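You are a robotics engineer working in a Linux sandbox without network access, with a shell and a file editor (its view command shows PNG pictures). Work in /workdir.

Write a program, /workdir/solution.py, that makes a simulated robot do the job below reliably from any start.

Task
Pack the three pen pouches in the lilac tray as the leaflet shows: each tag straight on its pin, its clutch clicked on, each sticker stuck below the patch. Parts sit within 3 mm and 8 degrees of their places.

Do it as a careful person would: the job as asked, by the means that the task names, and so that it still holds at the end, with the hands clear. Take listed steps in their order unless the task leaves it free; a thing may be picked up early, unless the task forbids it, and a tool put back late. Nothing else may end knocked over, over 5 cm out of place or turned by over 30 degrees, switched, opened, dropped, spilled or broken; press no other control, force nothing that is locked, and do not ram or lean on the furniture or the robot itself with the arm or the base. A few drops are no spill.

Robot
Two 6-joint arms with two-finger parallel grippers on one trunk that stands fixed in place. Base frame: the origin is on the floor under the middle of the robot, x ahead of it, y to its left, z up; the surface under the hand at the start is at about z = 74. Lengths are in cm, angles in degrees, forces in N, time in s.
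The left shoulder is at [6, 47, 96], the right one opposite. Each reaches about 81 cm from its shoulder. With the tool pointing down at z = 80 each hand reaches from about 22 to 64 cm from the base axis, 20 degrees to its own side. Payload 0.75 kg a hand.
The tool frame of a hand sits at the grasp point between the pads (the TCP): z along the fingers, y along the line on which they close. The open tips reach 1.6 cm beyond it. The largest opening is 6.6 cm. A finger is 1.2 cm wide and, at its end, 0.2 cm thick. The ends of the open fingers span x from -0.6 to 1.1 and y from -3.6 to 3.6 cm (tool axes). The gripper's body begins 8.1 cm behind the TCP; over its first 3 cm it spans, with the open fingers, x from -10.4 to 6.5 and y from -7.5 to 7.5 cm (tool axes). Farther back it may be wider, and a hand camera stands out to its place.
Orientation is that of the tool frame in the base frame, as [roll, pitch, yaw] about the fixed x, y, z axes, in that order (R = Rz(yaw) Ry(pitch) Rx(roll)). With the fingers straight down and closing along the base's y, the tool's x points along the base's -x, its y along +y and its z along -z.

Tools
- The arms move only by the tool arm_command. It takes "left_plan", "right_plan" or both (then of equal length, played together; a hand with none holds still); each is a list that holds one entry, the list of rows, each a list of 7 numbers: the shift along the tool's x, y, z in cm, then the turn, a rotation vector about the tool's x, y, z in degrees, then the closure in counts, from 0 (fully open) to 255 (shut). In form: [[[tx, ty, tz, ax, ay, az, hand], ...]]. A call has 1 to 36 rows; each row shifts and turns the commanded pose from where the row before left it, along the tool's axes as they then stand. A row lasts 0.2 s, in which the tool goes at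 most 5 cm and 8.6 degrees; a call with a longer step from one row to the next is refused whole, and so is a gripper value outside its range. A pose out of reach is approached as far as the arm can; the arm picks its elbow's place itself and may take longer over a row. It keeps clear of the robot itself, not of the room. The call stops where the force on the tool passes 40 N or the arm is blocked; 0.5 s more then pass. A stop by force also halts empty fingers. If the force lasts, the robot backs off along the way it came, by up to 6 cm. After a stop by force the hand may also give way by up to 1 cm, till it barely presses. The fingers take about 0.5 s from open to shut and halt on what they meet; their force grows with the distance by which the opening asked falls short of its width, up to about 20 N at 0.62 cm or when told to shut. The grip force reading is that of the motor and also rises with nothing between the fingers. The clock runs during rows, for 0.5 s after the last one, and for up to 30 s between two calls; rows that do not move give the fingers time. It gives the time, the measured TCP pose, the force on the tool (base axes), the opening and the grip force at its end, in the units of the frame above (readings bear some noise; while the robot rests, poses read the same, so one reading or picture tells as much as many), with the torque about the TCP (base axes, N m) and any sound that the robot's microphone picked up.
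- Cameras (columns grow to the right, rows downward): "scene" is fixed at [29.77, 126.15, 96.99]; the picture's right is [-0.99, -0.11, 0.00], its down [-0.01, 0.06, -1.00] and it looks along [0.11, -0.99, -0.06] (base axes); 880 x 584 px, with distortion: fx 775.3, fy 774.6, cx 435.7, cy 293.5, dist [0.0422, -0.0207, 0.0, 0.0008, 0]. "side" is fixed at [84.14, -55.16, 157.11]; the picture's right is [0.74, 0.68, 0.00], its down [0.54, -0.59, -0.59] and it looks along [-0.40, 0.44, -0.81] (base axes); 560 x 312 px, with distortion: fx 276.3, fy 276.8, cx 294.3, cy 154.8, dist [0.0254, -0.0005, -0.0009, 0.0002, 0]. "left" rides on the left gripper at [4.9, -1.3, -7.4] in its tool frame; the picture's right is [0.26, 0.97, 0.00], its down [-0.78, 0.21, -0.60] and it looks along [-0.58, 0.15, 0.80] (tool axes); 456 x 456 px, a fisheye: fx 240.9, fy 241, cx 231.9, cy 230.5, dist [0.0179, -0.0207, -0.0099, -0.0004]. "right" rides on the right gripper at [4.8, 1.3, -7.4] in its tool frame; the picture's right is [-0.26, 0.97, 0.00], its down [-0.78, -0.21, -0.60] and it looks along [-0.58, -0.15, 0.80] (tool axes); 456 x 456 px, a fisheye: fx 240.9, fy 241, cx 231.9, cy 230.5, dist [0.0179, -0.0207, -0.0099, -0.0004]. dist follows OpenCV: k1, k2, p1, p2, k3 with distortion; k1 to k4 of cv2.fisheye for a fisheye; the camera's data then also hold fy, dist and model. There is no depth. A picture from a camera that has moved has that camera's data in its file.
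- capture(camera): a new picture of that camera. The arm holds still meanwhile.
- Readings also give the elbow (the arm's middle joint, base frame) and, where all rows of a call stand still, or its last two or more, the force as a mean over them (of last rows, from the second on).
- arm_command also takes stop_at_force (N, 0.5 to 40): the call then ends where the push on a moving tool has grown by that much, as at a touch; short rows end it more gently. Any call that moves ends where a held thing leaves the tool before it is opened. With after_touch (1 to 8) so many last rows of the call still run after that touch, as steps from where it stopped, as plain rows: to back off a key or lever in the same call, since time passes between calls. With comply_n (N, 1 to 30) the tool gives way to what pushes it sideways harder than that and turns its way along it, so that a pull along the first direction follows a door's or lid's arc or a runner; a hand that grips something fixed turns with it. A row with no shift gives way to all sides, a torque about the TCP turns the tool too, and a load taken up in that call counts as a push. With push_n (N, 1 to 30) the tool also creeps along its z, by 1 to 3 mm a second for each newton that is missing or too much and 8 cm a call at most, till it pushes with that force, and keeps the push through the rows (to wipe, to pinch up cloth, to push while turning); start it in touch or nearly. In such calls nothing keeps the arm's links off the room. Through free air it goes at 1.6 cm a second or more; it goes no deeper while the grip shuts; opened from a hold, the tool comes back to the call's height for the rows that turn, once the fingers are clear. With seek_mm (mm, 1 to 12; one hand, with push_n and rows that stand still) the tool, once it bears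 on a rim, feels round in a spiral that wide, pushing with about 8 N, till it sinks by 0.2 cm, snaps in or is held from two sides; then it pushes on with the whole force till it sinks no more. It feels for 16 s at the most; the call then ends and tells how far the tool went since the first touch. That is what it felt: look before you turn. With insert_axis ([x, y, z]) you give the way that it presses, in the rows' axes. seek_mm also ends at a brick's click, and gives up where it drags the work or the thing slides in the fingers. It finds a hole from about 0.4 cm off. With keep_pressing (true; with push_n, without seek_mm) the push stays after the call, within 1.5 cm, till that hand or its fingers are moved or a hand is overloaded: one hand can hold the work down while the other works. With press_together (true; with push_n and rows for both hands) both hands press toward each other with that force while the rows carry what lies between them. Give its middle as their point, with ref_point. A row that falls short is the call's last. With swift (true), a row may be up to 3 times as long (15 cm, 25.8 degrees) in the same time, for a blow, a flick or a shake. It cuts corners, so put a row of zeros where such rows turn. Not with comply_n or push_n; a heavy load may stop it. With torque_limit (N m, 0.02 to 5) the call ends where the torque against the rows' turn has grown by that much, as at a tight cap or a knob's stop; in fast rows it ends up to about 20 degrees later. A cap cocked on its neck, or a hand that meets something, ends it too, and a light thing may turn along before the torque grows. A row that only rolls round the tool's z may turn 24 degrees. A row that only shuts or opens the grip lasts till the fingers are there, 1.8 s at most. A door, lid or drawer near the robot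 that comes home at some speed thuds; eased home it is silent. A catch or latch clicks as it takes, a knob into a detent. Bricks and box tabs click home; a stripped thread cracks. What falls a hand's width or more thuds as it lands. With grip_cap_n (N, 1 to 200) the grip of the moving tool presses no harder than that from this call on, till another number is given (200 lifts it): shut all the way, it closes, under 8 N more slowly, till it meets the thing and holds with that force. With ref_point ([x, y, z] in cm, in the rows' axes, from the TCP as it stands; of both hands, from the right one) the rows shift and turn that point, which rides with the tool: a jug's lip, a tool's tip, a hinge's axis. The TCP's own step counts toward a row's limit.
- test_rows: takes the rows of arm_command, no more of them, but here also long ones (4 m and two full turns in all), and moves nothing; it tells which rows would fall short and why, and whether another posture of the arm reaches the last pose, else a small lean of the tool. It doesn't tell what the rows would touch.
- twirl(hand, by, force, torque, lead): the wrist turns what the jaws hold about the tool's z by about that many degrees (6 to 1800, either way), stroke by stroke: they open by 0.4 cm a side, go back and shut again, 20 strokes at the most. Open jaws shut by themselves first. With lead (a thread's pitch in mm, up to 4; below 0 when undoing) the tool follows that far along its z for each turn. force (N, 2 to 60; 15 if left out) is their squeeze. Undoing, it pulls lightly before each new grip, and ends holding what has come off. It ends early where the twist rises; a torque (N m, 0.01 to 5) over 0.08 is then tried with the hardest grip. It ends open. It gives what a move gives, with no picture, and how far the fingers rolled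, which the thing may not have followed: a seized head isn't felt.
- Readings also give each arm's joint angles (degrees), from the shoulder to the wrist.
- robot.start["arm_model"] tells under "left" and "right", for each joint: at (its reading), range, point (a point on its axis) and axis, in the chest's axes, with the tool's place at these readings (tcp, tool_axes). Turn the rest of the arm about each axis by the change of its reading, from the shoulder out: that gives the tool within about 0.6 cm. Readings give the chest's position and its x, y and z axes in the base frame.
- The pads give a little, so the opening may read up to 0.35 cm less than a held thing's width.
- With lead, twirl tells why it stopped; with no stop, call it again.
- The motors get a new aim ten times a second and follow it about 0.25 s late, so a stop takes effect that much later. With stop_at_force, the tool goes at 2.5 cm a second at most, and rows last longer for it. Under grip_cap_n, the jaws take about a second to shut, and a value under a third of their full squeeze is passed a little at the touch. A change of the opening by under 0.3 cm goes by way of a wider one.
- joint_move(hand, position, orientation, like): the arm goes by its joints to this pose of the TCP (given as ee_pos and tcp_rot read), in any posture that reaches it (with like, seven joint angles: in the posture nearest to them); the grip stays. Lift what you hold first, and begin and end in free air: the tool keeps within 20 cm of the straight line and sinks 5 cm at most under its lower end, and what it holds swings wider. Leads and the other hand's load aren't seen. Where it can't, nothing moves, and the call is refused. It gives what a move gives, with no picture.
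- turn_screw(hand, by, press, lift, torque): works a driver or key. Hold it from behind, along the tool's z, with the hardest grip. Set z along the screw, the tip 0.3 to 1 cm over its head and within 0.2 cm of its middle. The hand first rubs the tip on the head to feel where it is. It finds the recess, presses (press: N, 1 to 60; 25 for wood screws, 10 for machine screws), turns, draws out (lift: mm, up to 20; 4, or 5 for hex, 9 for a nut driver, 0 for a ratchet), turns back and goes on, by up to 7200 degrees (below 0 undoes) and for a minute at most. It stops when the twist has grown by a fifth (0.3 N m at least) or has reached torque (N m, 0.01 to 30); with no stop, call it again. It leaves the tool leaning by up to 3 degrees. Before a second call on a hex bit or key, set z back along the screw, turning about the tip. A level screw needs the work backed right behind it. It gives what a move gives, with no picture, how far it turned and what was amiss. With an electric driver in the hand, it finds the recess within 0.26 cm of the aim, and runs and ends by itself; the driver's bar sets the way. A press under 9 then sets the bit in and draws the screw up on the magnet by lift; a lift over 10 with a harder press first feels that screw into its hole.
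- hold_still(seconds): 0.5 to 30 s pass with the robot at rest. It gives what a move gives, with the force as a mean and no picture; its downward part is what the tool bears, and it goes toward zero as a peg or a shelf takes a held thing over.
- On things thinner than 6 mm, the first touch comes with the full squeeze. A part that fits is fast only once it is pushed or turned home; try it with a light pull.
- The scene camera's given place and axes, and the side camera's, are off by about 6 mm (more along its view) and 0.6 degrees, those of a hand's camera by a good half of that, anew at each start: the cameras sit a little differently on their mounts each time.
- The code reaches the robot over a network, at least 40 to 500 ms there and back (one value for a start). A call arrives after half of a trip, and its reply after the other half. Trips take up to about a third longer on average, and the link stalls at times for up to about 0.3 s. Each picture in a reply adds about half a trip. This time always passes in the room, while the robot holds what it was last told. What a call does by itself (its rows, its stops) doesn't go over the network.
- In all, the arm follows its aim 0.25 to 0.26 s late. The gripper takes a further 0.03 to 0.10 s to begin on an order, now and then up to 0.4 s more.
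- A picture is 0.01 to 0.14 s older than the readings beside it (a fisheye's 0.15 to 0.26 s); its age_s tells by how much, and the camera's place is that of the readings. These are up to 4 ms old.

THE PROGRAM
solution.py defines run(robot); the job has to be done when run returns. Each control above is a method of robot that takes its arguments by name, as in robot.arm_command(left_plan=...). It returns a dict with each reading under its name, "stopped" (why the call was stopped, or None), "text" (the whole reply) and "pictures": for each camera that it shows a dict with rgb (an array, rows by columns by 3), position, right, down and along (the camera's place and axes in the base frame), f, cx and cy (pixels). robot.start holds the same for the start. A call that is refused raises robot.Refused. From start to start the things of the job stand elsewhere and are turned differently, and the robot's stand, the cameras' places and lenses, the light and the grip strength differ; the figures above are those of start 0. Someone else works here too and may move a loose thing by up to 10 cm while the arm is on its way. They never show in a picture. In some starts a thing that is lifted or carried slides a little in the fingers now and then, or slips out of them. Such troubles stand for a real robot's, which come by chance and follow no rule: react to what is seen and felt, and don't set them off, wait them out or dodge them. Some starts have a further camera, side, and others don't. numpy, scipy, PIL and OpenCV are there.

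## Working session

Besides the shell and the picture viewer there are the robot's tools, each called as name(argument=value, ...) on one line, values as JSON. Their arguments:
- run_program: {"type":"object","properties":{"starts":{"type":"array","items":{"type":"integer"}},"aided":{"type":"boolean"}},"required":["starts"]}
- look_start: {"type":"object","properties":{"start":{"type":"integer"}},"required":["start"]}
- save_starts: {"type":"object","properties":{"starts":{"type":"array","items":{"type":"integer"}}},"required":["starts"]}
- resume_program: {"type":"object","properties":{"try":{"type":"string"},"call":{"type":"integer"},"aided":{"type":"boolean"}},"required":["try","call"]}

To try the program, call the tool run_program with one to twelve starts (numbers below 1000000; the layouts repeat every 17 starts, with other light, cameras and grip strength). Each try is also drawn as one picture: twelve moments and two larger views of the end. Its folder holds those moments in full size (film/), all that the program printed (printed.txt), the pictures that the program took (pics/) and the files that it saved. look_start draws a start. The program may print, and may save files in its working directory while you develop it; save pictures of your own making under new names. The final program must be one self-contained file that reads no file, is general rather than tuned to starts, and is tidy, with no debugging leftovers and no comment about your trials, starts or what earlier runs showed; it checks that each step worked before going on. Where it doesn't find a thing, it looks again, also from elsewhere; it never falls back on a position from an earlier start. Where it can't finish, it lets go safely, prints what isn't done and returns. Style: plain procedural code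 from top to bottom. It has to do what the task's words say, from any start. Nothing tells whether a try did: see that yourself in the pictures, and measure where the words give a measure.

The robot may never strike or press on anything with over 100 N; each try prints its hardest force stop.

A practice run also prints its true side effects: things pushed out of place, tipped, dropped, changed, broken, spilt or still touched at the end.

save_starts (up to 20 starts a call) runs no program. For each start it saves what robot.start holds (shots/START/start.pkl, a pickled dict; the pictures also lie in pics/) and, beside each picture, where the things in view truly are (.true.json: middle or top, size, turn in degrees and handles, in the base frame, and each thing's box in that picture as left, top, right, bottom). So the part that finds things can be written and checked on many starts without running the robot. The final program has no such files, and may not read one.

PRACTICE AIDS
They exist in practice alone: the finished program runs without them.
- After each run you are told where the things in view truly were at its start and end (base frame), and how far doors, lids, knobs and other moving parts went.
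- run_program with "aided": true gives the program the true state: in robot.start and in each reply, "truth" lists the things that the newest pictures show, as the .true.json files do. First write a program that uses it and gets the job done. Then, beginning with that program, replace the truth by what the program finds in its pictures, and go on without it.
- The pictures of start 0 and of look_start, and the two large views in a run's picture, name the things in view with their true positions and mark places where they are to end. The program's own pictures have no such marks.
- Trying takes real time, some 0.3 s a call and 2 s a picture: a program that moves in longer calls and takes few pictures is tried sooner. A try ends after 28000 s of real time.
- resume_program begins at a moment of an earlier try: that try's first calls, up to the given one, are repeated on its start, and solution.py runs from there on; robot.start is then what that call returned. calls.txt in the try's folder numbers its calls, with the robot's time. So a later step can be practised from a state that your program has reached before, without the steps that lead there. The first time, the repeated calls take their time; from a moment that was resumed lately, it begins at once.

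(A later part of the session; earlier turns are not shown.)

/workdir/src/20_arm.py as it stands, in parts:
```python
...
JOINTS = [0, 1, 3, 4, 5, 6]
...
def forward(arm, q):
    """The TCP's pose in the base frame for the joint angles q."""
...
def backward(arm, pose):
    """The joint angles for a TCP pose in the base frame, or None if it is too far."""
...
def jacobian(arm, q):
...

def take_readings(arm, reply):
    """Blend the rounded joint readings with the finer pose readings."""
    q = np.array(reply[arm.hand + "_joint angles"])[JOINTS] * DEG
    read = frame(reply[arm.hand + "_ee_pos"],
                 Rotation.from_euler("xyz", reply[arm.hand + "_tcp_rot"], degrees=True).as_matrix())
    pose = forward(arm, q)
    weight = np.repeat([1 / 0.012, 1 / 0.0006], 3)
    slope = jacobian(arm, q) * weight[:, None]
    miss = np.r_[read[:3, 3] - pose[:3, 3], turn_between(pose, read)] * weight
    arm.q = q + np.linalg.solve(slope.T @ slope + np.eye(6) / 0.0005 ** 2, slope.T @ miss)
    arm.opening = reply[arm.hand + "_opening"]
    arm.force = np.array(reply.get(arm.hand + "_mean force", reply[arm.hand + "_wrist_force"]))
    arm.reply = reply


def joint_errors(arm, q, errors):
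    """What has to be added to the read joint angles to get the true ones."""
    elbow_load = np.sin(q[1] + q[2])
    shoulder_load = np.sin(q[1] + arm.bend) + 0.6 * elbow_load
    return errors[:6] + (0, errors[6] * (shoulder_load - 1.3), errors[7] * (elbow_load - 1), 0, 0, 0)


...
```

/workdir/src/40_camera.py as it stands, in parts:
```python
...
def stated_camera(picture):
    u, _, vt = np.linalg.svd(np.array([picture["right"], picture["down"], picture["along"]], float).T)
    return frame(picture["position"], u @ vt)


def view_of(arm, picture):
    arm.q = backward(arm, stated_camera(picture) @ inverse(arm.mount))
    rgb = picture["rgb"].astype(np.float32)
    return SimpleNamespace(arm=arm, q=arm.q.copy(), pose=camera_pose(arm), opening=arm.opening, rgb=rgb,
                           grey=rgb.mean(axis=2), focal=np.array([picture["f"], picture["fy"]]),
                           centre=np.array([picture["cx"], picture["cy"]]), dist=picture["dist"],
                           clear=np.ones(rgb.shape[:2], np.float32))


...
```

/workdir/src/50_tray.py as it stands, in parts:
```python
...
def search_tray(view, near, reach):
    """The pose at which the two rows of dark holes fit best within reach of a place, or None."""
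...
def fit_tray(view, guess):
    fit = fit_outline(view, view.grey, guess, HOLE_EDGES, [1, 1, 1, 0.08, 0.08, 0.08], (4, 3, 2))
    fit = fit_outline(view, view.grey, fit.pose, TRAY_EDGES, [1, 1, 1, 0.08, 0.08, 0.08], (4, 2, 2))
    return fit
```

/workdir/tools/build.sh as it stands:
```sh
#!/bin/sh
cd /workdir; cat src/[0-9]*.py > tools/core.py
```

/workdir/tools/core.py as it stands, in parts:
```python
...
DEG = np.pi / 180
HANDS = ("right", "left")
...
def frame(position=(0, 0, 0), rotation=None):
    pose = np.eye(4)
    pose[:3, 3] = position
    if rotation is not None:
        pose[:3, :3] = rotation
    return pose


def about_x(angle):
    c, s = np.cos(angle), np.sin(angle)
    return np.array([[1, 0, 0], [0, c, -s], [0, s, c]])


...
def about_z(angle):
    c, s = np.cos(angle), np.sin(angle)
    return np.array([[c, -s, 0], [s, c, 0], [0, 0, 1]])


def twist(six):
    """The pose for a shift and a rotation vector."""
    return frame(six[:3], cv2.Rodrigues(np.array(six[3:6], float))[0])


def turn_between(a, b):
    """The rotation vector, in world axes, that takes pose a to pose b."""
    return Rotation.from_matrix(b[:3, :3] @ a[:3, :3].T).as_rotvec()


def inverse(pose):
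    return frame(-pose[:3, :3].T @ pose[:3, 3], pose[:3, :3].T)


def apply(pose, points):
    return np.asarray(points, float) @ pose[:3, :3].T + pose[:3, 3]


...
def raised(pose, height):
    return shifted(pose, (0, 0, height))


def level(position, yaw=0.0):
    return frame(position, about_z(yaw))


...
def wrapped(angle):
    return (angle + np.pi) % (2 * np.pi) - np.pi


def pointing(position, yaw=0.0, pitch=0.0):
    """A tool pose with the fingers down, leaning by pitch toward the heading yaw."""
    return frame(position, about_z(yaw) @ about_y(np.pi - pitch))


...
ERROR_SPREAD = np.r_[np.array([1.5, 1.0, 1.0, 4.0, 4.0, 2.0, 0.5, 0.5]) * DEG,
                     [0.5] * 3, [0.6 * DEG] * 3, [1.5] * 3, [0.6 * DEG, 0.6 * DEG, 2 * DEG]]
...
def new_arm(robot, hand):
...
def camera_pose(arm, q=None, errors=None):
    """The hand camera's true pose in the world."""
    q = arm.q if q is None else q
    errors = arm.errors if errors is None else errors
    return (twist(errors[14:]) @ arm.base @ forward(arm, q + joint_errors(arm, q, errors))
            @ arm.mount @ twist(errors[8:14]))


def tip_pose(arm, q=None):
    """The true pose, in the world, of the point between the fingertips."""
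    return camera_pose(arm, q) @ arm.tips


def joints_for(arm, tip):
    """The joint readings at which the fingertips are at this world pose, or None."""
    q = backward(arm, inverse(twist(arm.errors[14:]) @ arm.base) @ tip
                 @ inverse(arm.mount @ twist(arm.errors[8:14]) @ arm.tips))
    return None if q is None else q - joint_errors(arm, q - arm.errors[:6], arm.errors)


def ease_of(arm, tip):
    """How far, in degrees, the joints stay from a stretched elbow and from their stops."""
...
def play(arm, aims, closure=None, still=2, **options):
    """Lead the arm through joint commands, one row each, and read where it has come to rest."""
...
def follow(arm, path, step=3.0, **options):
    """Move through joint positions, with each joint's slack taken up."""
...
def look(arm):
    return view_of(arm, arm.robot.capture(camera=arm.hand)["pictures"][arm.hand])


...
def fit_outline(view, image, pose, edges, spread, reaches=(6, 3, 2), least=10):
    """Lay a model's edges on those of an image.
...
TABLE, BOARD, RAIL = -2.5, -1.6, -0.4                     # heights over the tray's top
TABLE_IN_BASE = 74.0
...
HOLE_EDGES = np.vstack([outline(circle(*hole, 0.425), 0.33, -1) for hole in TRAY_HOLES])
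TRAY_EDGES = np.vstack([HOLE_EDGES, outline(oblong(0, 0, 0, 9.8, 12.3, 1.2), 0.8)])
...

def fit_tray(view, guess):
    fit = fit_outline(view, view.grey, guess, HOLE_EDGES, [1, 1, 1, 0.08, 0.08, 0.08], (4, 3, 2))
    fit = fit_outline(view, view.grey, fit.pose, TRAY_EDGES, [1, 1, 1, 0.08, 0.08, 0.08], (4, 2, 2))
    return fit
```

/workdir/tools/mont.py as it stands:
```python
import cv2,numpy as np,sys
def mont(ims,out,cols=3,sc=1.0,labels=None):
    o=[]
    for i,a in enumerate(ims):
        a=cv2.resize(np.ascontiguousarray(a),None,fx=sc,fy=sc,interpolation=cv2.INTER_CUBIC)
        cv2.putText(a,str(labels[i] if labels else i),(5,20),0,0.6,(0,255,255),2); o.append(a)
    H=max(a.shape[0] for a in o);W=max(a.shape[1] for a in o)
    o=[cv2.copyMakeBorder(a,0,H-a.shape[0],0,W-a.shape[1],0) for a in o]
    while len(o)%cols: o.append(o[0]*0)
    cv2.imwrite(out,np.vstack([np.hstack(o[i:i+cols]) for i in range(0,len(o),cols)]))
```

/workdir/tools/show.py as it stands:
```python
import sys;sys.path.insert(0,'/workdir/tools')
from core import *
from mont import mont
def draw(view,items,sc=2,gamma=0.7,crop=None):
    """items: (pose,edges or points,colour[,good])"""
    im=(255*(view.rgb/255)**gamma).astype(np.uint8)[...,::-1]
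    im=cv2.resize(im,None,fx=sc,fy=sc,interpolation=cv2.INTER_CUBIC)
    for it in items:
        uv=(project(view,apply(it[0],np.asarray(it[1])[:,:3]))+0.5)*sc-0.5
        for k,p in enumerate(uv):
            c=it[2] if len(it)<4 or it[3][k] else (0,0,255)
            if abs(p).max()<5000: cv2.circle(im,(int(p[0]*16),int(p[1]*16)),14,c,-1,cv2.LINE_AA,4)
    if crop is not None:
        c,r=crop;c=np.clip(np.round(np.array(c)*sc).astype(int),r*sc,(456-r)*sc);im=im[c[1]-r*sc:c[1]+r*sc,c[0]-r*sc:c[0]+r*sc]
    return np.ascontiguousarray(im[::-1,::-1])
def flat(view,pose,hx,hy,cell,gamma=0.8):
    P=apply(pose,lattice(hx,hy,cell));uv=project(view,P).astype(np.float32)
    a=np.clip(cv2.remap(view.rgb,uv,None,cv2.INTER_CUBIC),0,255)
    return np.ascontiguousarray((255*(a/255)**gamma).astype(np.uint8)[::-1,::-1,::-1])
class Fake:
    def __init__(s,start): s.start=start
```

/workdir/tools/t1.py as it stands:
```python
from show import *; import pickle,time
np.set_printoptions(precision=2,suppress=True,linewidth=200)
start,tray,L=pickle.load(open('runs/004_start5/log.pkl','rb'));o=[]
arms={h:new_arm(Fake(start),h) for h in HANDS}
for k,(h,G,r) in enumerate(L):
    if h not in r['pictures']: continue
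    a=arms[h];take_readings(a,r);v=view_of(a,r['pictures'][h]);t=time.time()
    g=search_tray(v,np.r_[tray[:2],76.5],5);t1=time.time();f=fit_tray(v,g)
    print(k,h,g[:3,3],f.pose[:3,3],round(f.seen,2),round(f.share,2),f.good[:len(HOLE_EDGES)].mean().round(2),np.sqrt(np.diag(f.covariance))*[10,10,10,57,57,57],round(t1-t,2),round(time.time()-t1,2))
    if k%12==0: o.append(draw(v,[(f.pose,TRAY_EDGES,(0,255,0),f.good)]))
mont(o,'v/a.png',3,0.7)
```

```bash
cd /workdir && python3 - <<'E'
import re
s=open('src/20_arm.py').read()
a=s.index('def take_readings');b=s.index('def joint_errors')
s=s[:a]+'''def sharpened(arm, q, read, turn_error):
    """Blend rounded joint angles with a finer reading of the TCP's pose."""
    pose = forward(arm, q)
    weight = np.repeat([1 / 0.012, 1 / turn_error], 3)
    slope = jacobian(arm, q) * weight[:, None]
    miss = np.r_[read[:3, 3] - pose[:3, 3], turn_between(pose, read)] * weight
    return q + np.linalg.solve(slope.T @ slope + np.eye(6) / 0.001 ** 2, slope.T @ miss)


def take_readings(arm, reply):
    axes = Rotation.from_euler("xyz", reply[arm.hand + "_tcp_rot"], degrees=True).as_matrix()
    arm.q = sharpened(arm, np.array(reply[arm.hand + "_joint angles"])[JOINTS] * DEG,
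                      frame(reply[arm.hand + "_ee_pos"], axes), 0.001)
    arm.opening = reply[arm.hand + "_opening"]
    arm.force = np.array(reply.get(arm.hand + "_mean force", reply[arm.hand + "_wrist_force"]))
    arm.reply = reply


'''+s[b:]
open('src/20_arm.py','w').write(s)
s=open('src/40_camera.py').read()
s=s.replace("arm.q = backward(arm, stated_camera(picture) @ inverse(arm.mount))","arm.q = sharpened(arm, arm.q, stated_camera(picture) @ inverse(arm.mount), 0.0002)")
open('src/40_camera.py','w').write(s)
E
sh tools/build.sh; python3 tools/t1.py | awk 'NR%3==0'
```

```text
3 right [43.67  1.4  77.71] [43.86  1.38 77.15] 1.0 0.92 1.0 [0.07 0.08 0.18 0.13 0.13 0.06] 0.02 0.01
6 right [43.3   1.66 76.5 ] [43.23  1.66 76.78] 0.77 0.94 0.81 [0.07 0.06 0.15 0.09 0.14 0.05] 0.02 0.01
9 right [43.62  1.09 77.56] [43.59  1.26 77.48] 1.0 0.91 0.94 [0.08 0.07 0.15 0.11 0.11 0.05] 0.02 0.01
12 right [43.18  1.18 76.5 ] [43.18  1.02 76.9 ] 1.0 0.92 0.94 [0.08 0.07 0.13 0.08 0.13 0.05] 0.02 0.01
15 right [43.06  1.66 76.5 ] [43.12  1.59 76.86] 1.0 0.75 0.72 [0.08 0.06 0.11 0.08 0.12 0.05] 0.02 0.01
18 right [43.26  1.61 77.16] [43.22  1.64 77.23] 0.93 0.85 1.0 [0.07 0.07 0.12 0.08 0.08 0.05] 0.02 0.01
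21 right [42.65  0.09 75.46] [42.7   0.2  75.29] 1.0 0.95 1.0 [0.06 0.07 0.12 0.1  0.11 0.05] 0.02 0.01
24 right [44.02  1.54 76.5 ] [43.71  1.48 77.  ] 1.0 0.96 1.0 [0.08 0.08 0.14 0.1  0.11 0.05] 0.02 0.01
27 right [43.59  1.72 77.39] [43.68  1.76 77.04] 1.0 0.77 0.74 [0.07 0.08 0.12 0.09 0.1  0.05] 0.02 0.01
30 right [43.06  1.54 76.5 ] [42.93  1.43 76.8 ] 0.85 0.92 1.0 [0.06 0.09 0.13 0.09 0.1  0.05] 0.02 0.01
33 right [43.3   1.06 76.5 ] [43.21  0.93 76.93] 0.92 0.99 1.0 [0.07 0.08 0.15 0.09 0.12 0.05] 0.02 0.01
36 right [42.94  1.54 76.5 ] [42.98  1.43 76.77] 0.85 0.94 0.98 [0.05 0.06 0.08 0.06 0.07 0.04] 0.02 0.01
41 left [43.18  1.18 76.5 ] [43.16  1.15 76.44] 0.81 0.92 0.87 [0.07 0.08 0.13 0.09 0.08 0.06] 0.02 0.01
44 left [43.78  1.42 76.5 ] [43.74  1.49 76.29] 0.96 0.96 0.98 [0.07 0.08 0.13 0.09 0.12 0.05] 0.02 0.01
47 left [43.35  0.78 77.52] [43.91  1.01 76.67] 1.0 0.73 0.67 [0.13 0.13 0.2  0.16 0.12 0.08] 0.02 0.01
50 left [43.18  1.18 76.5 ] [43.34  1.16 76.26] 1.0 0.82 0.81 [0.08 0.1  0.15 0.12 0.12 0.06] 0.02 0.01
53 left [43.42  1.18 76.5 ] [43.4   1.2  76.34] 0.92 0.84 0.93 [0.1  0.12 0.28 0.23 0.21 0.08] 0.02 0.01
56 left [43.53  1.57 77.52] [43.8   1.41 77.23] 1.0 0.91 0.94 [0.14 0.11 0.25 0.13 0.12 0.07] 0.02 0.01
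59 left [43.42  1.18 76.5 ] [43.39  1.19 76.46] 1.0 0.94 0.96 [0.09 0.12 0.14 0.11 0.1  0.06] 0.02 0.01
62 left [43.54  0.82 76.5 ] [43.74  0.99 76.26] 1.0 0.78 0.76 [0.13 0.1  0.27 0.15 0.17 0.07] 0.02 0.01
65 left [43.78  1.3  76.5 ] [43.81  1.33 76.08] 1.0 0.81 0.79 [0.09 0.11 0.2  0.15 0.16 0.06] 0.02 0.01
68 left [43.54  1.66 76.5 ] [43.57  1.66 76.34] 0.89 0.87 0.9 [0.09 0.07 0.13 0.09 0.13 0.07] 0.02 0.01
71 left [42.88  1.53 77.38] [43.16  1.16 76.83] 0.95 0.95 1.0 [0.08 0.1  0.17 0.09 0.13 0.07] 0.02 0.01
74 left [43.42  1.9  76.5 ] [43.36  1.73 76.41] 0.88 0.81 0.84 [0.08 0.11 0.11 0.07 0.1  0.06] 0.02 0.01
```

View /workdir/v/a.png

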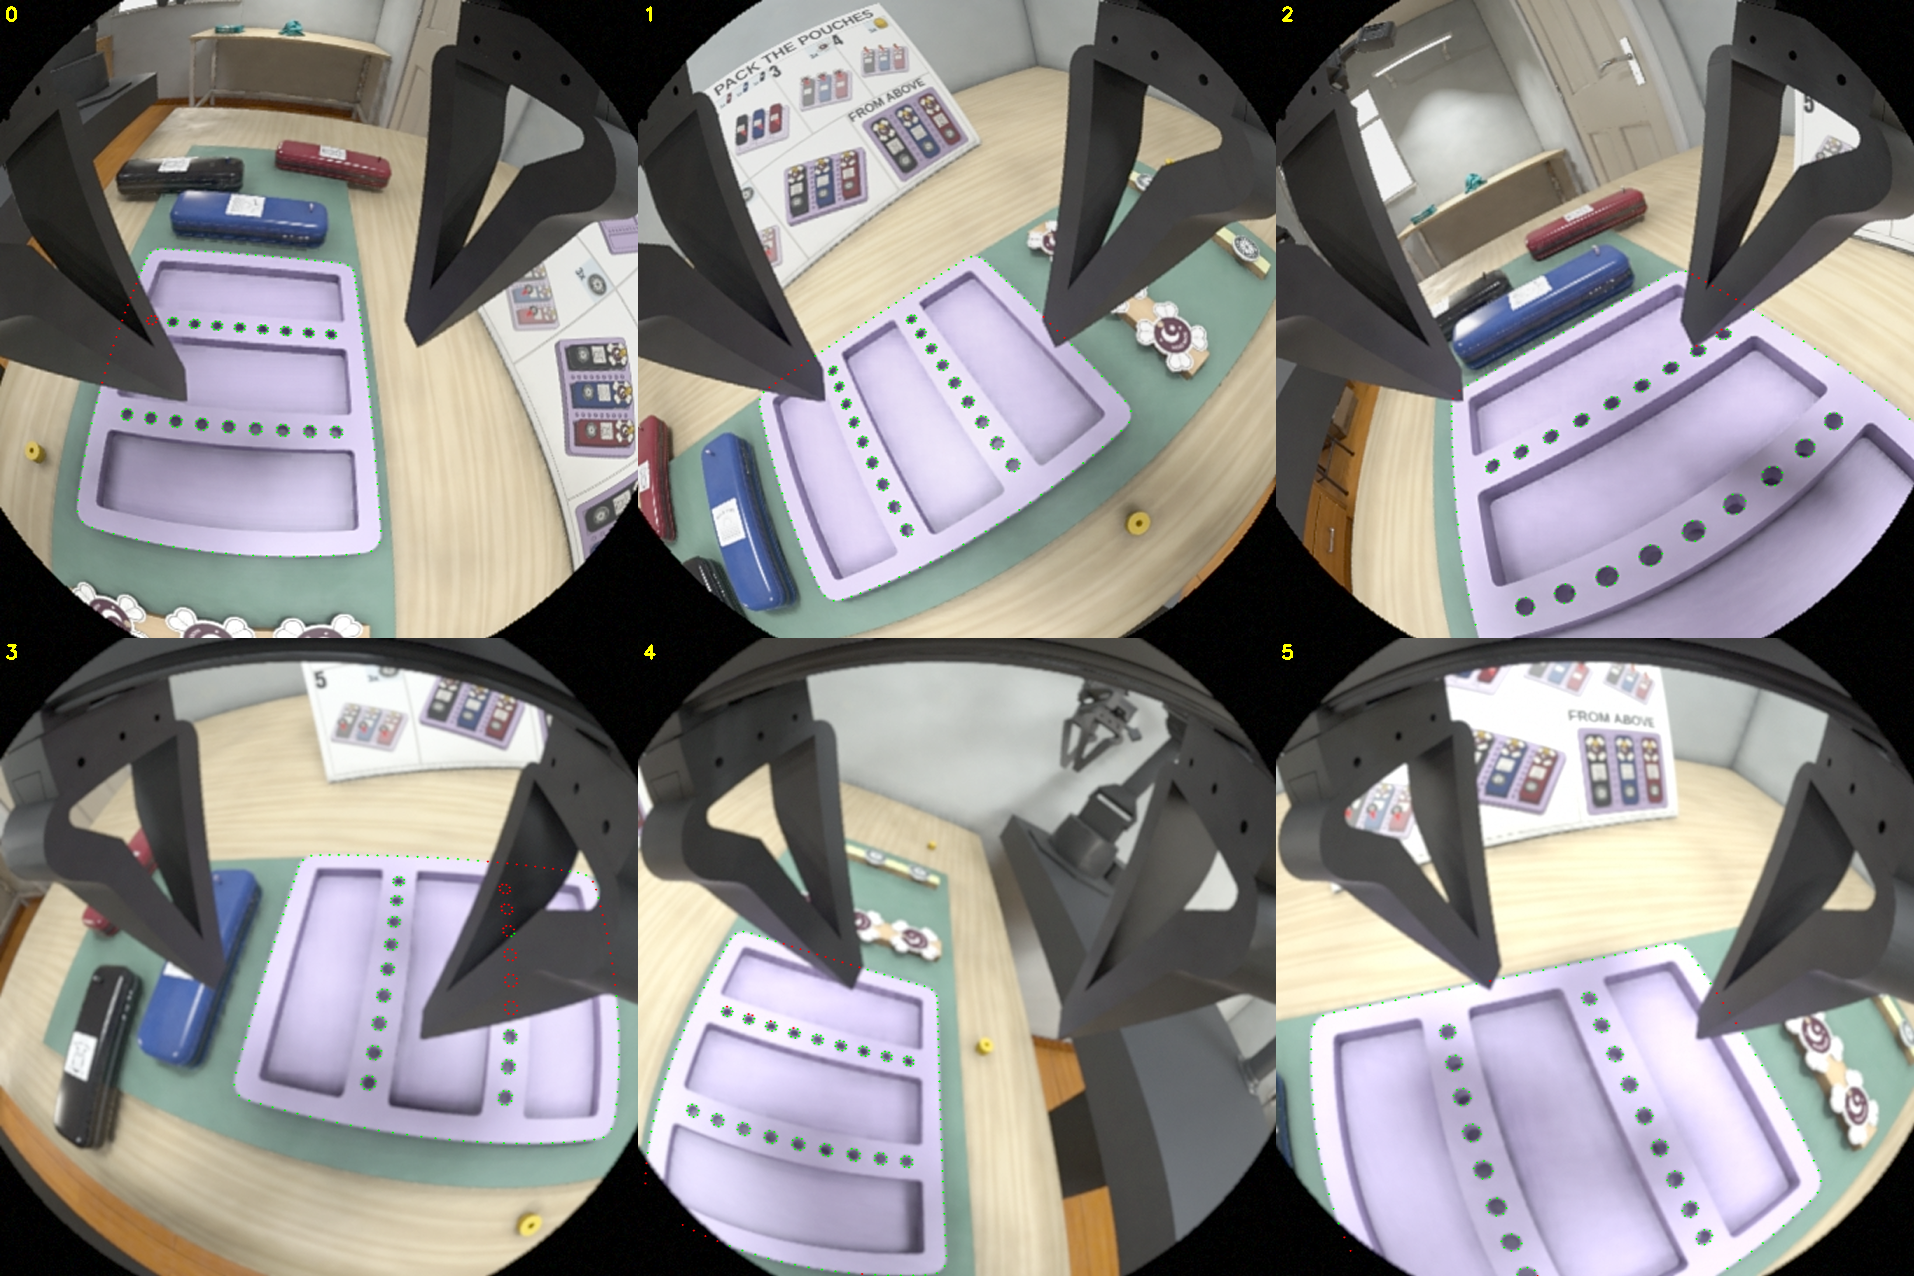

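```bash
cd /workdir && cat >> src/50_tray.py <<'E'
def six_of(pose):
    return np.r_[pose[:3, 3], cv2.Rodrigues(pose[:3, :3])[0].ravel()]


def add_sighting(view, fit, tray):
    """Refit the arm's errors so that all its views of the tray agree on where the tray is."""
    arm, seen = view.arm, inverse(view.pose) @ fit.pose
    doubt = 4 * fit.covariance + np.diag([0.03] * 3 + [0.07 * DEG] * 3) ** 2
    if not arm.sightings:
        arm.base = tray @ inverse(seen) @ inverse(forward(arm, view.q) @ arm.mount)
        arm.base = level(tray[:3, 3] - fit.pose[:3, 3]) @ arm.base0
    arm.sightings.append((view.q, seen, inverse(tray), np.linalg.inv(np.linalg.cholesky(doubt))))

    def misses(errors):
        return np.concatenate([errors / ERROR_SPREAD] + [weight @ six_of(back @ camera_pose(arm, q, errors) @ seen)
                                                          for q, seen, back, weight in arm.sightings])

    arm.errors = least_squares(misses, arm.errors, loss="soft_l1", f_scale=2, x_scale=ERROR_SPREAD, max_nfev=12).x
    view.pose = camera_pose(arm, view.q)


E
sh tools/build.sh
cat > tools/t2.py <<'E'
from show import *; import pickle,time,core
np.set_printoptions(precision=2,suppress=True,linewidth=200)
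rng=np.random.default_rng(0)
for run in('004_start5','004_start7'):
  start,tray,L=pickle.load(open(f'runs/{run}/log.pkl','rb'))
  for hand in HANDS:
    a=new_arm(Fake(start),hand);S=[]
    for k,(h,G,r) in enumerate(L):
        if h!=hand or h not in r['pictures']: continue
        take_readings(a,r);v=view_of(a,r['pictures'][h])
        g=search_tray(v,np.r_[tray[:2],76.5],5);f=fit_tray(v,g)
        if f.share>0.6:S.append((v,f,v.pose.copy()))
    for N in(3,5,8,12,len(S)):
      E=[]
      for rep in range(3 if N<20 else 1):
        a.errors[:]=0;a.sightings=[];a.base0=np.eye(4);idx=rng.permutation(len(S));t=time.time()
        for i in idx[:N]:
            v,f,P=S[i];v.pose=P;add_sighting(v,f,np.eye(4))
        t=time.time()-t
        for i in (idx[N:] if N<20 else idx):
            v,f,P=S[i];Tm=inverse(f.pose)@P@a.tips;Tp=tip_pose(a,v.q)
            E.append(np.r_[(Tm-Tp)[:3,3]*10,turn_between(Tp,Tm)/DEG])
      E=np.array(E);print(run,hand,N,'rms',np.sqrt((E**2).mean(0)),'max',abs(E).max(0),round(t,1))
    print('   ',a.errors[:8]/DEG,a.errors[8:11],a.errors[11:14]/DEG,a.errors[14:17]+a.base[:3,3],a.errors[17:]/DEG)
E
python3 tools/t2.py
```

```text
004_start5 right 3 rms [3.45 5.46 3.89 0.67 0.68 0.32] max [11.67 15.27 19.52  2.41  2.45  1.28] 0.1
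004_start5 right 5 rms [2.59 2.92 7.14 0.79 0.62 0.41] max [ 6.34  9.31 23.25  2.41  2.24  1.6 ] 0.2
004_start5 right 8 rms [1.47 1.84 3.63 0.51 0.46 0.15] max [ 5.98  8.94 20.19  2.45  2.32  0.48] 0.4
004_start5 right 12 rms [1.44 2.07 4.42 0.58 0.51 0.13] max [ 6.    9.98 20.63  2.49  2.22  0.39] 0.6
004_start5 right 34 rms [1.09 1.53 3.6  0.5  0.43 0.1 ] max [ 5.52  8.48 19.87  2.43  2.17  0.28] 3.6
    [-0.84  0.1  -0.25  2.7  -2.46 -0.36  0.1   0.02] [-0.39 -0.26  0.66] [0.07 0.07 0.07] [-44.12  -2.86 -76.63] [-0.27 -0.11 -0.13]
004_start5 left 3 rms [1.38 1.3  0.92 0.22 0.24 0.14] max [4.58 4.26 3.98 0.65 0.63 0.39] 0.1
004_start5 left 5 rms [0.9  0.81 0.61 0.24 0.19 0.14] max [3.53 3.71 1.88 0.93 0.54 0.4 ] 0.1
004_start5 left 8 rms [0.85 0.9  0.7  0.23 0.2  0.18] max [2.89 3.38 2.67 0.82 0.46 0.52] 0.3
004_start5 left 12 rms [0.78 0.84 0.62 0.22 0.21 0.13] max [2.55 3.9  1.72 0.73 0.48 0.4 ] 0.5
004_start5 left 35 rms [0.62 0.66 0.46 0.17 0.18 0.12] max [2.29 3.06 1.26 0.59 0.49 0.37] 3.6
    [ 0.03  0.1  -0.6  -0.02  2.52  1.47 -0.22  0.38] [ 0.24 -0.01 -0.44] [-0.09  0.05 -0.15] [-42.69  -2.38 -76.75] [-0.03  0.35 -0.02]
004_start7 right 3 rms [7.28 1.3  0.48 0.3  0.22 0.15] max [36.87  3.63  1.09  0.74  0.52  0.45] 0.1
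004_start7 right 5 rms [6.77 1.84 1.09 0.13 0.26 0.11] max [36.38  6.69  4.04  0.41  0.81  0.4 ] 0.1
004_start7 right 8 rms [7.47 0.39 0.37 0.08 0.12 0.1 ] max [36.12  0.97  1.16  0.23  0.39  0.36] 0.3
004_start7 right 12 rms [6.82 0.33 0.29 0.09 0.12 0.09] max [36.08  0.84  1.15  0.2   0.39  0.29] 0.6
004_start7 right 35 rms [6.77 0.27 0.25 0.07 0.1  0.08] max [35.89  0.6   0.96  0.17  0.38  0.26] 3.3
    [ 1.18  0.4  -0.45 -4.32  0.51 -0.84 -0.14  0.09] [ 0.07 -0.26  0.33] [0.01 0.31 0.12] [-43.53   7.84 -76.62] [-0.18  0.09  0.2 ]
004_start7 left 3 rms [4.42 0.59 0.52 0.09 0.13 0.06] max [18.17  1.39  1.54  0.3   0.36  0.17] 0.1
004_start7 left 5 rms [4.59 0.5  0.63 0.08 0.15 0.09] max [18.4   1.35  2.31  0.28  0.39  0.29] 0.1
004_start7 left 8 rms [4.5  1.32 0.73 0.19 0.2  0.08] max [18.34  5.84  2.3   0.67  0.78  0.27] 0.3
004_start7 left 12 rms [4.76 0.44 0.38 0.08 0.12 0.06] max [17.99  1.1   0.89  0.27  0.31  0.16] 0.5
004_start7 left 36 rms [4.2  0.26 0.3  0.07 0.1  0.05] max [17.77  0.49  0.66  0.21  0.32  0.12] 3.5
    [ 0.15  0.55  0.27 -1.01 -0.7  -1.74 -0.06  0.  ] [ 0.13 -0.2   0.04] [-0.06  0.19  0.31] [-43.32   7.18 -75.98] [-0.32 -0.36 -0.09]
```

```bash
cd /workdir && python3 - <<'E'
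s=open('src/50_tray.py').read()
a=s.index('def fit_tray');
s=s[:a]+'''def fit_tray(view, guess):
    """The tray's pose near a guess, if both its holes and its rim are found there."""
    spread, fits = [1, 1, 1, 0.08, 0.08, 0.08], []
    for slip in (0, -1.8, 1.8, -3.6, 3.6):
        fit = fit_outline(view, view.grey, guess @ frame((slip, 0, 0)), HOLE_EDGES, spread, (4, 3, 2))
        fits.append(fit_outline(view, view.grey, fit.pose, TRAY_EDGES, spread, (4, 2, 2)))
    fit = max(fits, key=lambda fit: fit.good.sum())
    holes, rim = np.split(fit.good, [len(HOLE_EDGES)])
    return fit if holes.mean() > 0.6 and rim.mean() > 0.6 else None


def six_of(pose):
    return np.r_[pose[:3, 3], cv2.Rodrigues(pose[:3, :3])[0].ravel()]


def add_sighting(view, fit):
    """Refit the arm's errors so that all its views of the tray agree on where the tray is."""
    arm, seen = view.arm, inverse(view.pose) @ fit.pose
    doubt = 4 * fit.covariance + np.diag([0.03] * 3 + [0.07 * DEG] * 3) ** 2
    arm.sightings.append((view.q, seen, np.linalg.inv(np.linalg.cholesky(doubt))))

    def misses(errors):
        return np.concatenate([errors / ERROR_SPREAD] + [weight @ six_of(camera_pose(arm, q, errors) @ seen)
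                                                          for q, seen, weight in arm.sightings])

    arm.errors = least_squares(misses, arm.errors, loss="soft_l1", f_scale=2, x_scale=ERROR_SPREAD, max_nfev=12).x
    view.pose = camera_pose(arm, view.q)


def backed(pose, distance):
    """A tool pose drawn back along its fingers."""
    return pose @ frame((0, 0, -distance))


def heading(arm, place):
    """The direction from the arm's shoulder to a place."""
    x, y, _ = place - apply(arm.base, arm.shoulder)
    return np.arctan2(y, x)


def find_tray(arms):
    """Look over the table till the tray is seen, and put the world's origin on it."""
    arm, height = arms["right"], TABLE_IN_BASE - TABLE
    for x, y in ((46, -12), (44, -28), (44, 2), (52, -20), (36, -12)):
        place = np.array([x, y, height])
        go(arm, backed(pointing(place, heading(arm, place) / 2, 25 * DEG), 18))
        view = look(arm)
        guess = search_tray(view, place, 18)
        fit = None if guess is None else fit_tray(view, guess)
        if fit:
            for each in arms.values():
                each.base = inverse(level([*fit.pose[:2, 3], height]))
            return True
    return False


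def calibrate(arm, count=9):
    """Look at the tray from postures that differ as much as they can."""
    toward, choices = heading(arm, np.zeros(3)), []
    for yaw in np.arange(-75, 76, 25) * DEG:
        for pitch in np.arange(0, 61, 15) * DEG:
            for roll in np.array([-20, 0, 20]) * DEG:
                axes = pointing((0, 0, 0), yaw, pitch) @ frame(rotation=about_x(roll))
                for distance in range(11, 40, 2):
                    tip = backed(axes, distance)
                    if tip[2, 3] > 9 and ease_of(arm, tip) > 12:
                        choices.append((tip, joints_for(arm, tip), distance))
                        break
    nearest = min(distance for _, _, distance in choices)
    choices = [choice for choice in choices if choice[2] <= nearest + 7]
    joints = np.array([q for _, q, _ in choices]) * (2, 2, 2, 1, 1, 0.5)
    gaps = -np.linalg.norm(joints - joints.mean(axis=0), axis=1)
    for attempt in range(2 * count):
        pick = np.argmax(gaps)
        spans = np.linalg.norm(joints - joints[pick], axis=1)
        gaps = np.minimum(gaps, spans) if attempt else spans
        go(arm, choices[pick][0])
        view = look(arm)
        guess = search_tray(view, np.zeros(3), 6) if len(arm.sightings) < 4 else np.eye(4)
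        fit = None if guess is None else fit_tray(view, guess)
        if fit:
            add_sighting(view, fit)
        LOG.append((view, fit))
        if len(arm.sightings) >= count:
            break
    return len(arm.sightings) >= 3


def park(arm):
    go(arm, pointing(apply(arm.base, (26, -47 * arm.side, 100))))


LOG = []
'''
open('src/50_tray.py','w').write(s)
s=open('src/30_motion.py').read()
s+='''def go(arm, *tips, **options):
    return follow(arm, [joints_for(arm, tip) for tip in tips], **options)


'''
open('src/30_motion.py','w').write(s)
E
sh tools/build.sh
cat > tools/dev.py <<'E'
from core import *
import core,pickle,copy
np.set_printoptions(precision=2,suppress=True,linewidth=200)
def strip(v):
    w=copy.copy(v);w.hand=v.arm.hand;w.tips=v.arm.tips.copy();w.mount=v.arm.mount.copy();w.arm=None;w.rgb=v.rgb.astype(np.uint8);w.grey=None;w.clear=v.clear.astype(np.uint8);return w
def unstrip(w):
    w.rgb=w.rgb.astype(np.float32);w.grey=w.rgb.mean(2);w.clear=w.clear.astype(np.float32);return w
def save_arms(arms,path):
    pickle.dump({h:{k:v for k,v in vars(a).items() if k not in('robot','other','reply')} for h,a in arms.items()},open(path,'wb'))
def load_arms(robot,path):
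    arms={h:SimpleNamespace(robot=robot,**d) for h,d in pickle.load(open(path,'rb')).items()}
    return arms
def truth(r,name=''):
    T=r['truth'];out={}
    if isinstance(T,dict): T=[t for v in T.values() for t in (v['things'] if isinstance(v,dict) else v)]
    for t in T:
        if name in t['name']: out[(t['name'],tuple(t['centre']))]=t
    return list(out.values())
E
cat > solution.py <<'E'
import sys;sys.path.insert(0,'/workdir/tools')
from dev import *
def run(robot):
    arms={h:new_arm(robot,h) for h in HANDS};R,L=arms['right'],arms['left'];log=[]
    T=truth(robot.start);c=np.array([t for t in T if 'tray' in t['name']][0]['centre']);c[2]=76.5
    park(L);print(find_tray(arms),-R.base[:3,3],c)
    for a in(R,L):
        print(calibrate(a),[f is not None for v,f in core.LOG],a.errors[:8]/DEG,a.errors[8:11],a.errors[14:17])
        log+=[('cal',strip(v),None) for v,f in core.LOG];core.LOG.clear()
        if a is L:
            for t in T:
                if 'pouch' not in t['name']: continue
                p=np.array(t['centre'])-c;p[2]=t['foot_top_z'][1]-76.5-0.8;yaw=wrapped((t['yaw']+90)*DEG)
                u=about_z(yaw)[:,0];y0=yaw if abs(yaw)<np.pi/2 else wrapped(yaw+np.pi)
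                for off,dy,pitch,d in((0,0,0,8),(6,0,0,3),(6,0,30,3),(6,-60,35,3),(-6,0,10,3),(0,-80,50,6)):
                    G=backed(pointing(p+u*off,y0+dy*DEG,pitch*DEG),d)
                    if ease_of(a,G)<2: continue
                    go(a,raised(tip_pose(a),3),raised(G,3),G);log.append(('pouch',strip(look(a)),dict(t,p=p,yaw=yaw)))
            go(a,raised(tip_pose(a),8))
        go(a,pointing(apply(a.base,(36,-47*a.side-(20 if a is R else 0),92)),0,0))
        for cl in(0,50,100,150,200,235,255,0):
            play(a,[],cl,5);log.append(('finger',strip(look(a)),cl));print(cl,a.opening,a.reply[a.hand+'_finger_force'],end='; ')
        park(a)
    pickle.dump(log,open('log.pkl','wb'));save_arms(arms,'arms.pkl')
E
```

```text
(no output)
```

run_program(starts=[0,5], aided=true)

```text
start 0: the program ran to its end; ended at 211 s after 112 calls; force stops 0; side effects: none; picture: runs/010_start0/film.png
truly, at the start (base frame, cm): black pen pouch middle [42.1, 14.0, 77.0], turned -88.0 degrees; small hang tag middle [35.9, -31.5, 76.2], turned -87.0 degrees; domed sticker middle [35.9, -46.1, 76.3], turned -90.0 degrees; blue pen pouch middle [42.5, 5.5, 77.0], turned -91.0 degrees; small hang tag middle [42.5, -31.5, 76.2], turned -94.0 degrees; domed sticker middle [42.5, -46.1, 76.3], turned -90.0 degrees; red pen pouch middle [47.0, 30.0, 76.1], turned -83.0 degrees; small hang tag middle [49.1, -31.5, 76.2], turned -88.0 degrees; domed sticker middle [49.1, -46.1, 76.3], turned -90.0 degrees; pin clutch middle [45.8, -39.8, 75.5], turned 151.0 degrees; pin clutch middle [31.9, -47.5, 75.5], turned 128.0 degrees; pin clutch middle [59.0, -52.7, 74.6], turned -105.0 degrees; lilac packing tray middle [43.3, -12.5, 75.7], turned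 -90.0 degrees; green work board middle [42.5, -12.5, 75.0], turned -90.0 degrees
truly, at the end (base frame, cm): black pen pouch middle [42.1, 14.0, 77.0], turned -88.0 degrees; small hang tag middle [35.9, -31.5, 76.2], turned -87.0 degrees; domed sticker middle [35.9, -46.1, 76.3], turned -90.0 degrees; blue pen pouch middle [42.5, 5.5, 77.0], turned -91.0 degrees; small hang tag middle [42.5, -31.5, 76.2], turned -94.0 degrees; domed sticker middle [42.5, -46.1, 76.3], turned -90.0 degrees; red pen pouch middle [47.0, 30.0, 76.1], turned -83.0 degrees; small hang tag middle [49.1, -31.5, 76.2], turned -88.0 degrees; domed sticker middle [49.1, -46.1, 76.3], turned -90.0 degrees; pin clutch middle [45.8, -39.8, 75.5], turned 151.0 degrees; pin clutch middle [31.9, -47.5, 75.5], turned 128.0 degrees; pin clutch middle [59.0, -52.7, 74.6], turned -105.0 degrees
True [ 43.7  -14.72  76.5 ] [ 43.3 -12.5  76.5]
True [True, True, True, True, True, True, True, True, True] [-0.35 -0.35 -0.4   1.01 -3.3  -3.26 -0.13 -0.15] [ 0.08  0.37 -0.24] [-1.16 -2.11 -0.56]
0 6.6 0.0; 50 5.3 0.1; 100 4.02 0.1; 150 2.7 0.0; 200 1.41 0.2; 235 0.6 0.0; 255 0.0 16.1; 0 6.6 0.1; True [True, True, True, True, True, True, True, True, True] [ 0.33 -0.14 -0.16 -1.31  1.9   1.87 -0.14 -0.05] [0.01 0.06 1.4 ] [ 0.8  -2.18 -0.28]
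0 6.63 0.1; 50 5.29 0.0; 100 4.02 0.0; 150 2.7 0.2; 200 1.4 0.0; 235 0.63 0.1; 255 0.0 16.0; 0 6.62 0.1;

start 5: the program ran to its end; ended at 211 s after 112 calls; force stops 0; side effects: none; picture: runs/010_start5/film.png
truly, at the start (base frame, cm): black pen pouch middle [32.4, 28.8, 77.0], turned -86.0 degrees; small hang tag middle [35.9, -16.5, 76.2], turned -87.0 degrees; domed sticker middle [35.9, -31.1, 76.3], turned -90.0 degrees; blue pen pouch middle [42.5, 20.5, 77.0], turned -91.0 degrees; small hang tag middle [42.5, -16.5, 76.2], turned -94.0 degrees; domed sticker middle [42.5, -31.1, 76.3], turned -90.0 degrees; red pen pouch middle [52.5, 35.9, 77.0], turned -96.0 degrees; small hang tag middle [49.1, -16.5, 76.2], turned -88.0 degrees; domed sticker middle [49.1, -31.1, 76.3], turned -90.0 degrees; pin clutch middle [50.9, -39.6, 74.6], turned -82.0 degrees; pin clutch middle [33.2, -45.7, 74.6], turned 136.0 degrees; pin clutch middle [27.8, -5.6, 74.6], turned 76.0 degrees; lilac packing tray middle [43.3, 2.5, 75.7], turned -90.0 degrees; green work board middle [42.5, 2.5, 75.0], turned -90.0 degrees
truly, at the end (base frame, cm): black pen pouch middle [32.4, 28.8, 77.0], turned -86.0 degrees; small hang tag middle [35.9, -16.5, 76.2], turned -87.0 degrees; domed sticker middle [35.9, -31.1, 76.3], turned -90.0 degrees; blue pen pouch middle [42.5, 20.5, 77.0], turned -91.0 degrees; small hang tag middle [42.5, -16.5, 76.2], turned -94.0 degrees; domed sticker middle [42.5, -31.1, 76.3], turned -90.0 degrees; red pen pouch middle [52.5, 35.9, 77.0], turned -96.0 degrees; small hang tag middle [49.1, -16.5, 76.2], turned -88.0 degrees; domed sticker middle [49.1, -31.1, 76.3], turned -90.0 degrees; pin clutch middle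 [50.9, -39.6, 74.6], turned -82.0 degrees; pin clutch middle [33.2, -45.7, 74.6], turned 136.0 degrees; pin clutch middle [27.8, -5.6, 74.6], turned 76.0 degrees
True [43.03  1.31 76.5 ] [43.3  2.5 76.5]
True [True, True, True, True, True, True, True, True, True] [-0.53  0.32 -0.32  2.63 -2.47 -0.36 -0.01 -0.35] [-0.42 -0.42  0.83] [-0.86 -1.74  0.26]
0 6.61 0.0; 50 5.3 0.0; 100 4.03 0.0; 150 2.7 0.2; 200 1.4 0.1; 235 0.62 0.0; 255 0.0 17.0; 0 6.55 0.0; True [True, True, True, True, True, True, True, True, True] [ 0.17 -0.33 -0.1  -0.    2.44  1.44 -0.   -0.  ] [ 0.18 -0.07 -0.29] [ 0.54 -1.07 -0.24]
0 6.6 0.1; 50 5.3 0.0; 100 4.0 0.1; 150 2.71 0.0; 200 1.42 0.0; 235 0.63 0.1; 255 0.0 17.3; 0 6.61 0.1;
```

```bash
cd /workdir && cat > tools/t3.py <<'E'
from show import *; from dev import *
o=[]
for s in(0,5):
    L=pickle.load(open(f'runs/010_start{s}/log.pkl','rb'))
    F=[unstrip(v) for n,v,c in L if n=='finger']
    o+=[draw(F[i],[],1,0.55) for i in(0,3,8,11)]
mont(o,'v/a.png',4,1)
E
python3 tools/t3.py
```

```text
(no output)
```

View /workdir/v/a.png

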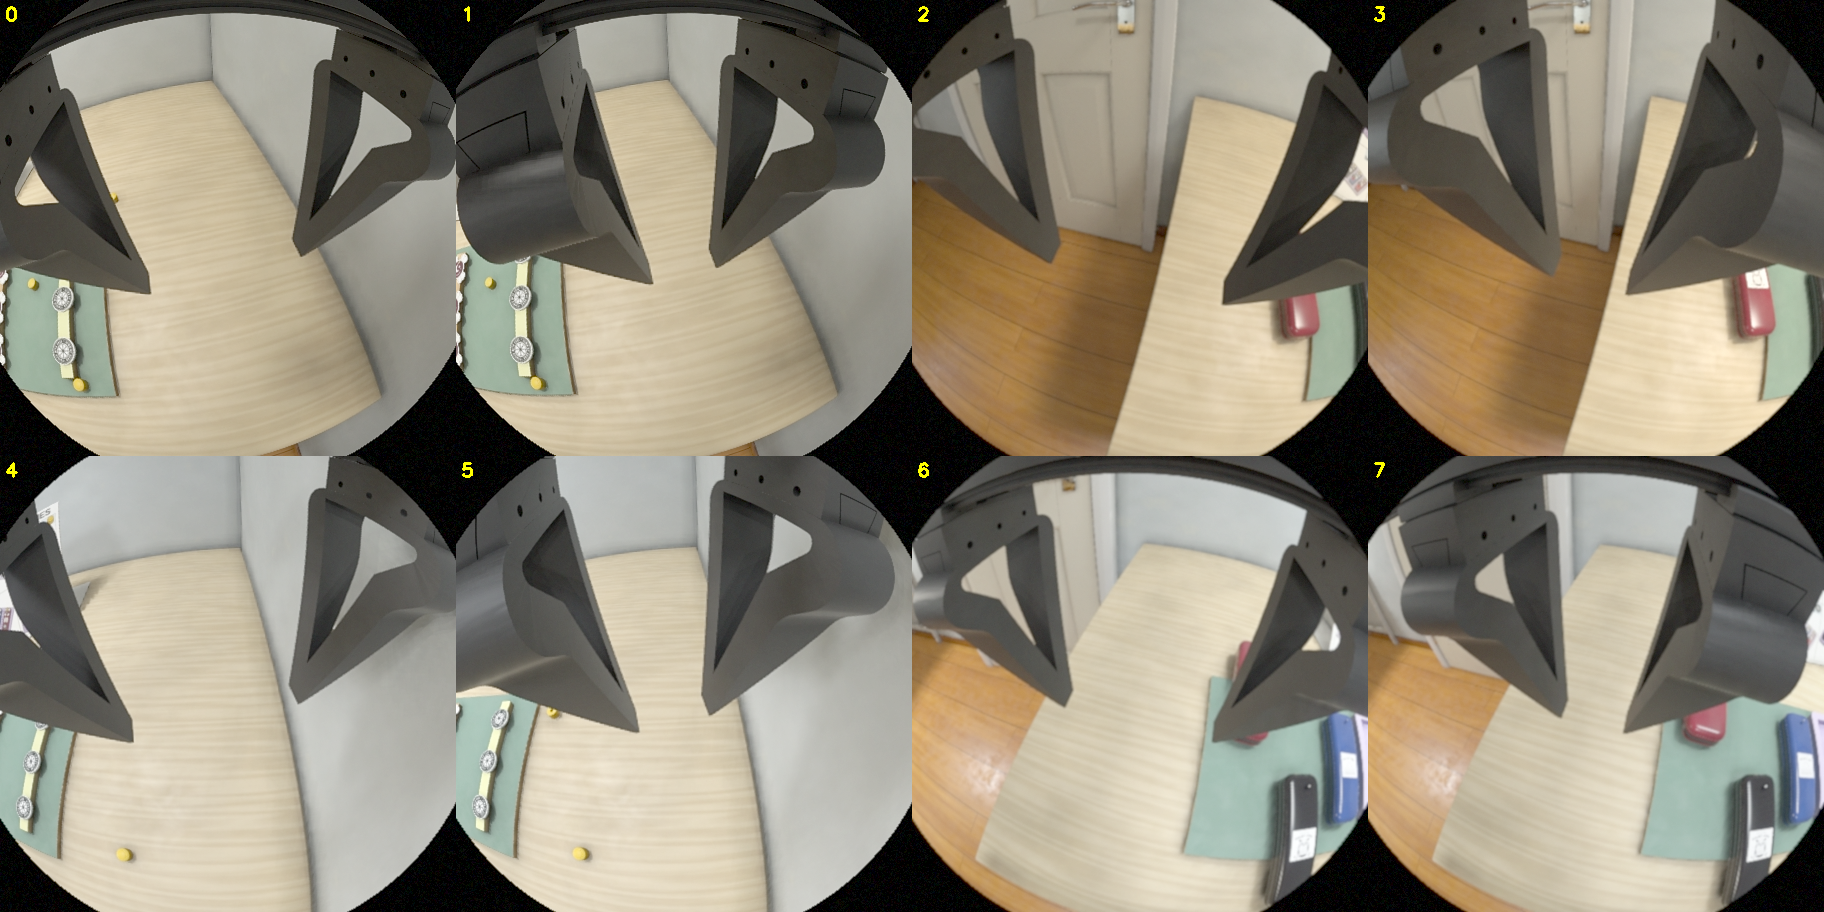

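```bash
cd /workdir && cat > tools/t3.py <<'E'
from show import *; from dev import *
# lay the picture on the inner-face plane of each finger (tool frame)
o=[];lab=[]
for s in(0,5):
    L=pickle.load(open(f'runs/010_start{s}/log.pkl','rb'));A=pickle.load(open(f'runs/010_start{s}/arms.pkl','rb'))
    F=[unstrip(v) for n,v,c in L if n=='finger']
    for i in(0,8):
        v=F[i];v.pose=v.mount@twist(A[v.hand]['errors'][8:14]);print(v.hand,v.mount[:3,3],v.pose[:3,3])
        sg=-np.sign(v.pose[1,3])
        P=frame((0,sg*v.opening/2,-1.0),np.array([[0,0,1],[1,0,0],[0,1,0]]).T)
        a=flat(v,P,3.5,3,0.015,0.55)
        for k in range(-3,4):
            cv2.line(a,(200+int(k/0.015),0),(200+int(k/0.015),466),(0,255,255) if k==0 else (0,160,0),1)
        for z in (-4,-3,-2,-1,0,1,1.6,2): cv2.line(a,(0,int(233-(z+1)/0.015)),(400,int(233-(z+1)/0.015)),(0,255,255) if z in(0,1.6) else (0,160,0),1)
        o.append(a);lab.append(f'{s} {v.hand}')
mont(o,'v/a.png',4,1,lab)
E
python3 tools/t3.py
```

```text
right [ 4.83  1.28 -7.34] [ 4.66  1.31 -7.75]
left [ 4.81 -1.22 -7.41] [ 3.96 -0.99 -6.32]
right [ 4.91  1.33 -7.38] [ 4.86  0.88 -6.47]
left [ 4.88 -1.37 -7.4 ] [ 5.15 -1.25 -7.6 ]
```

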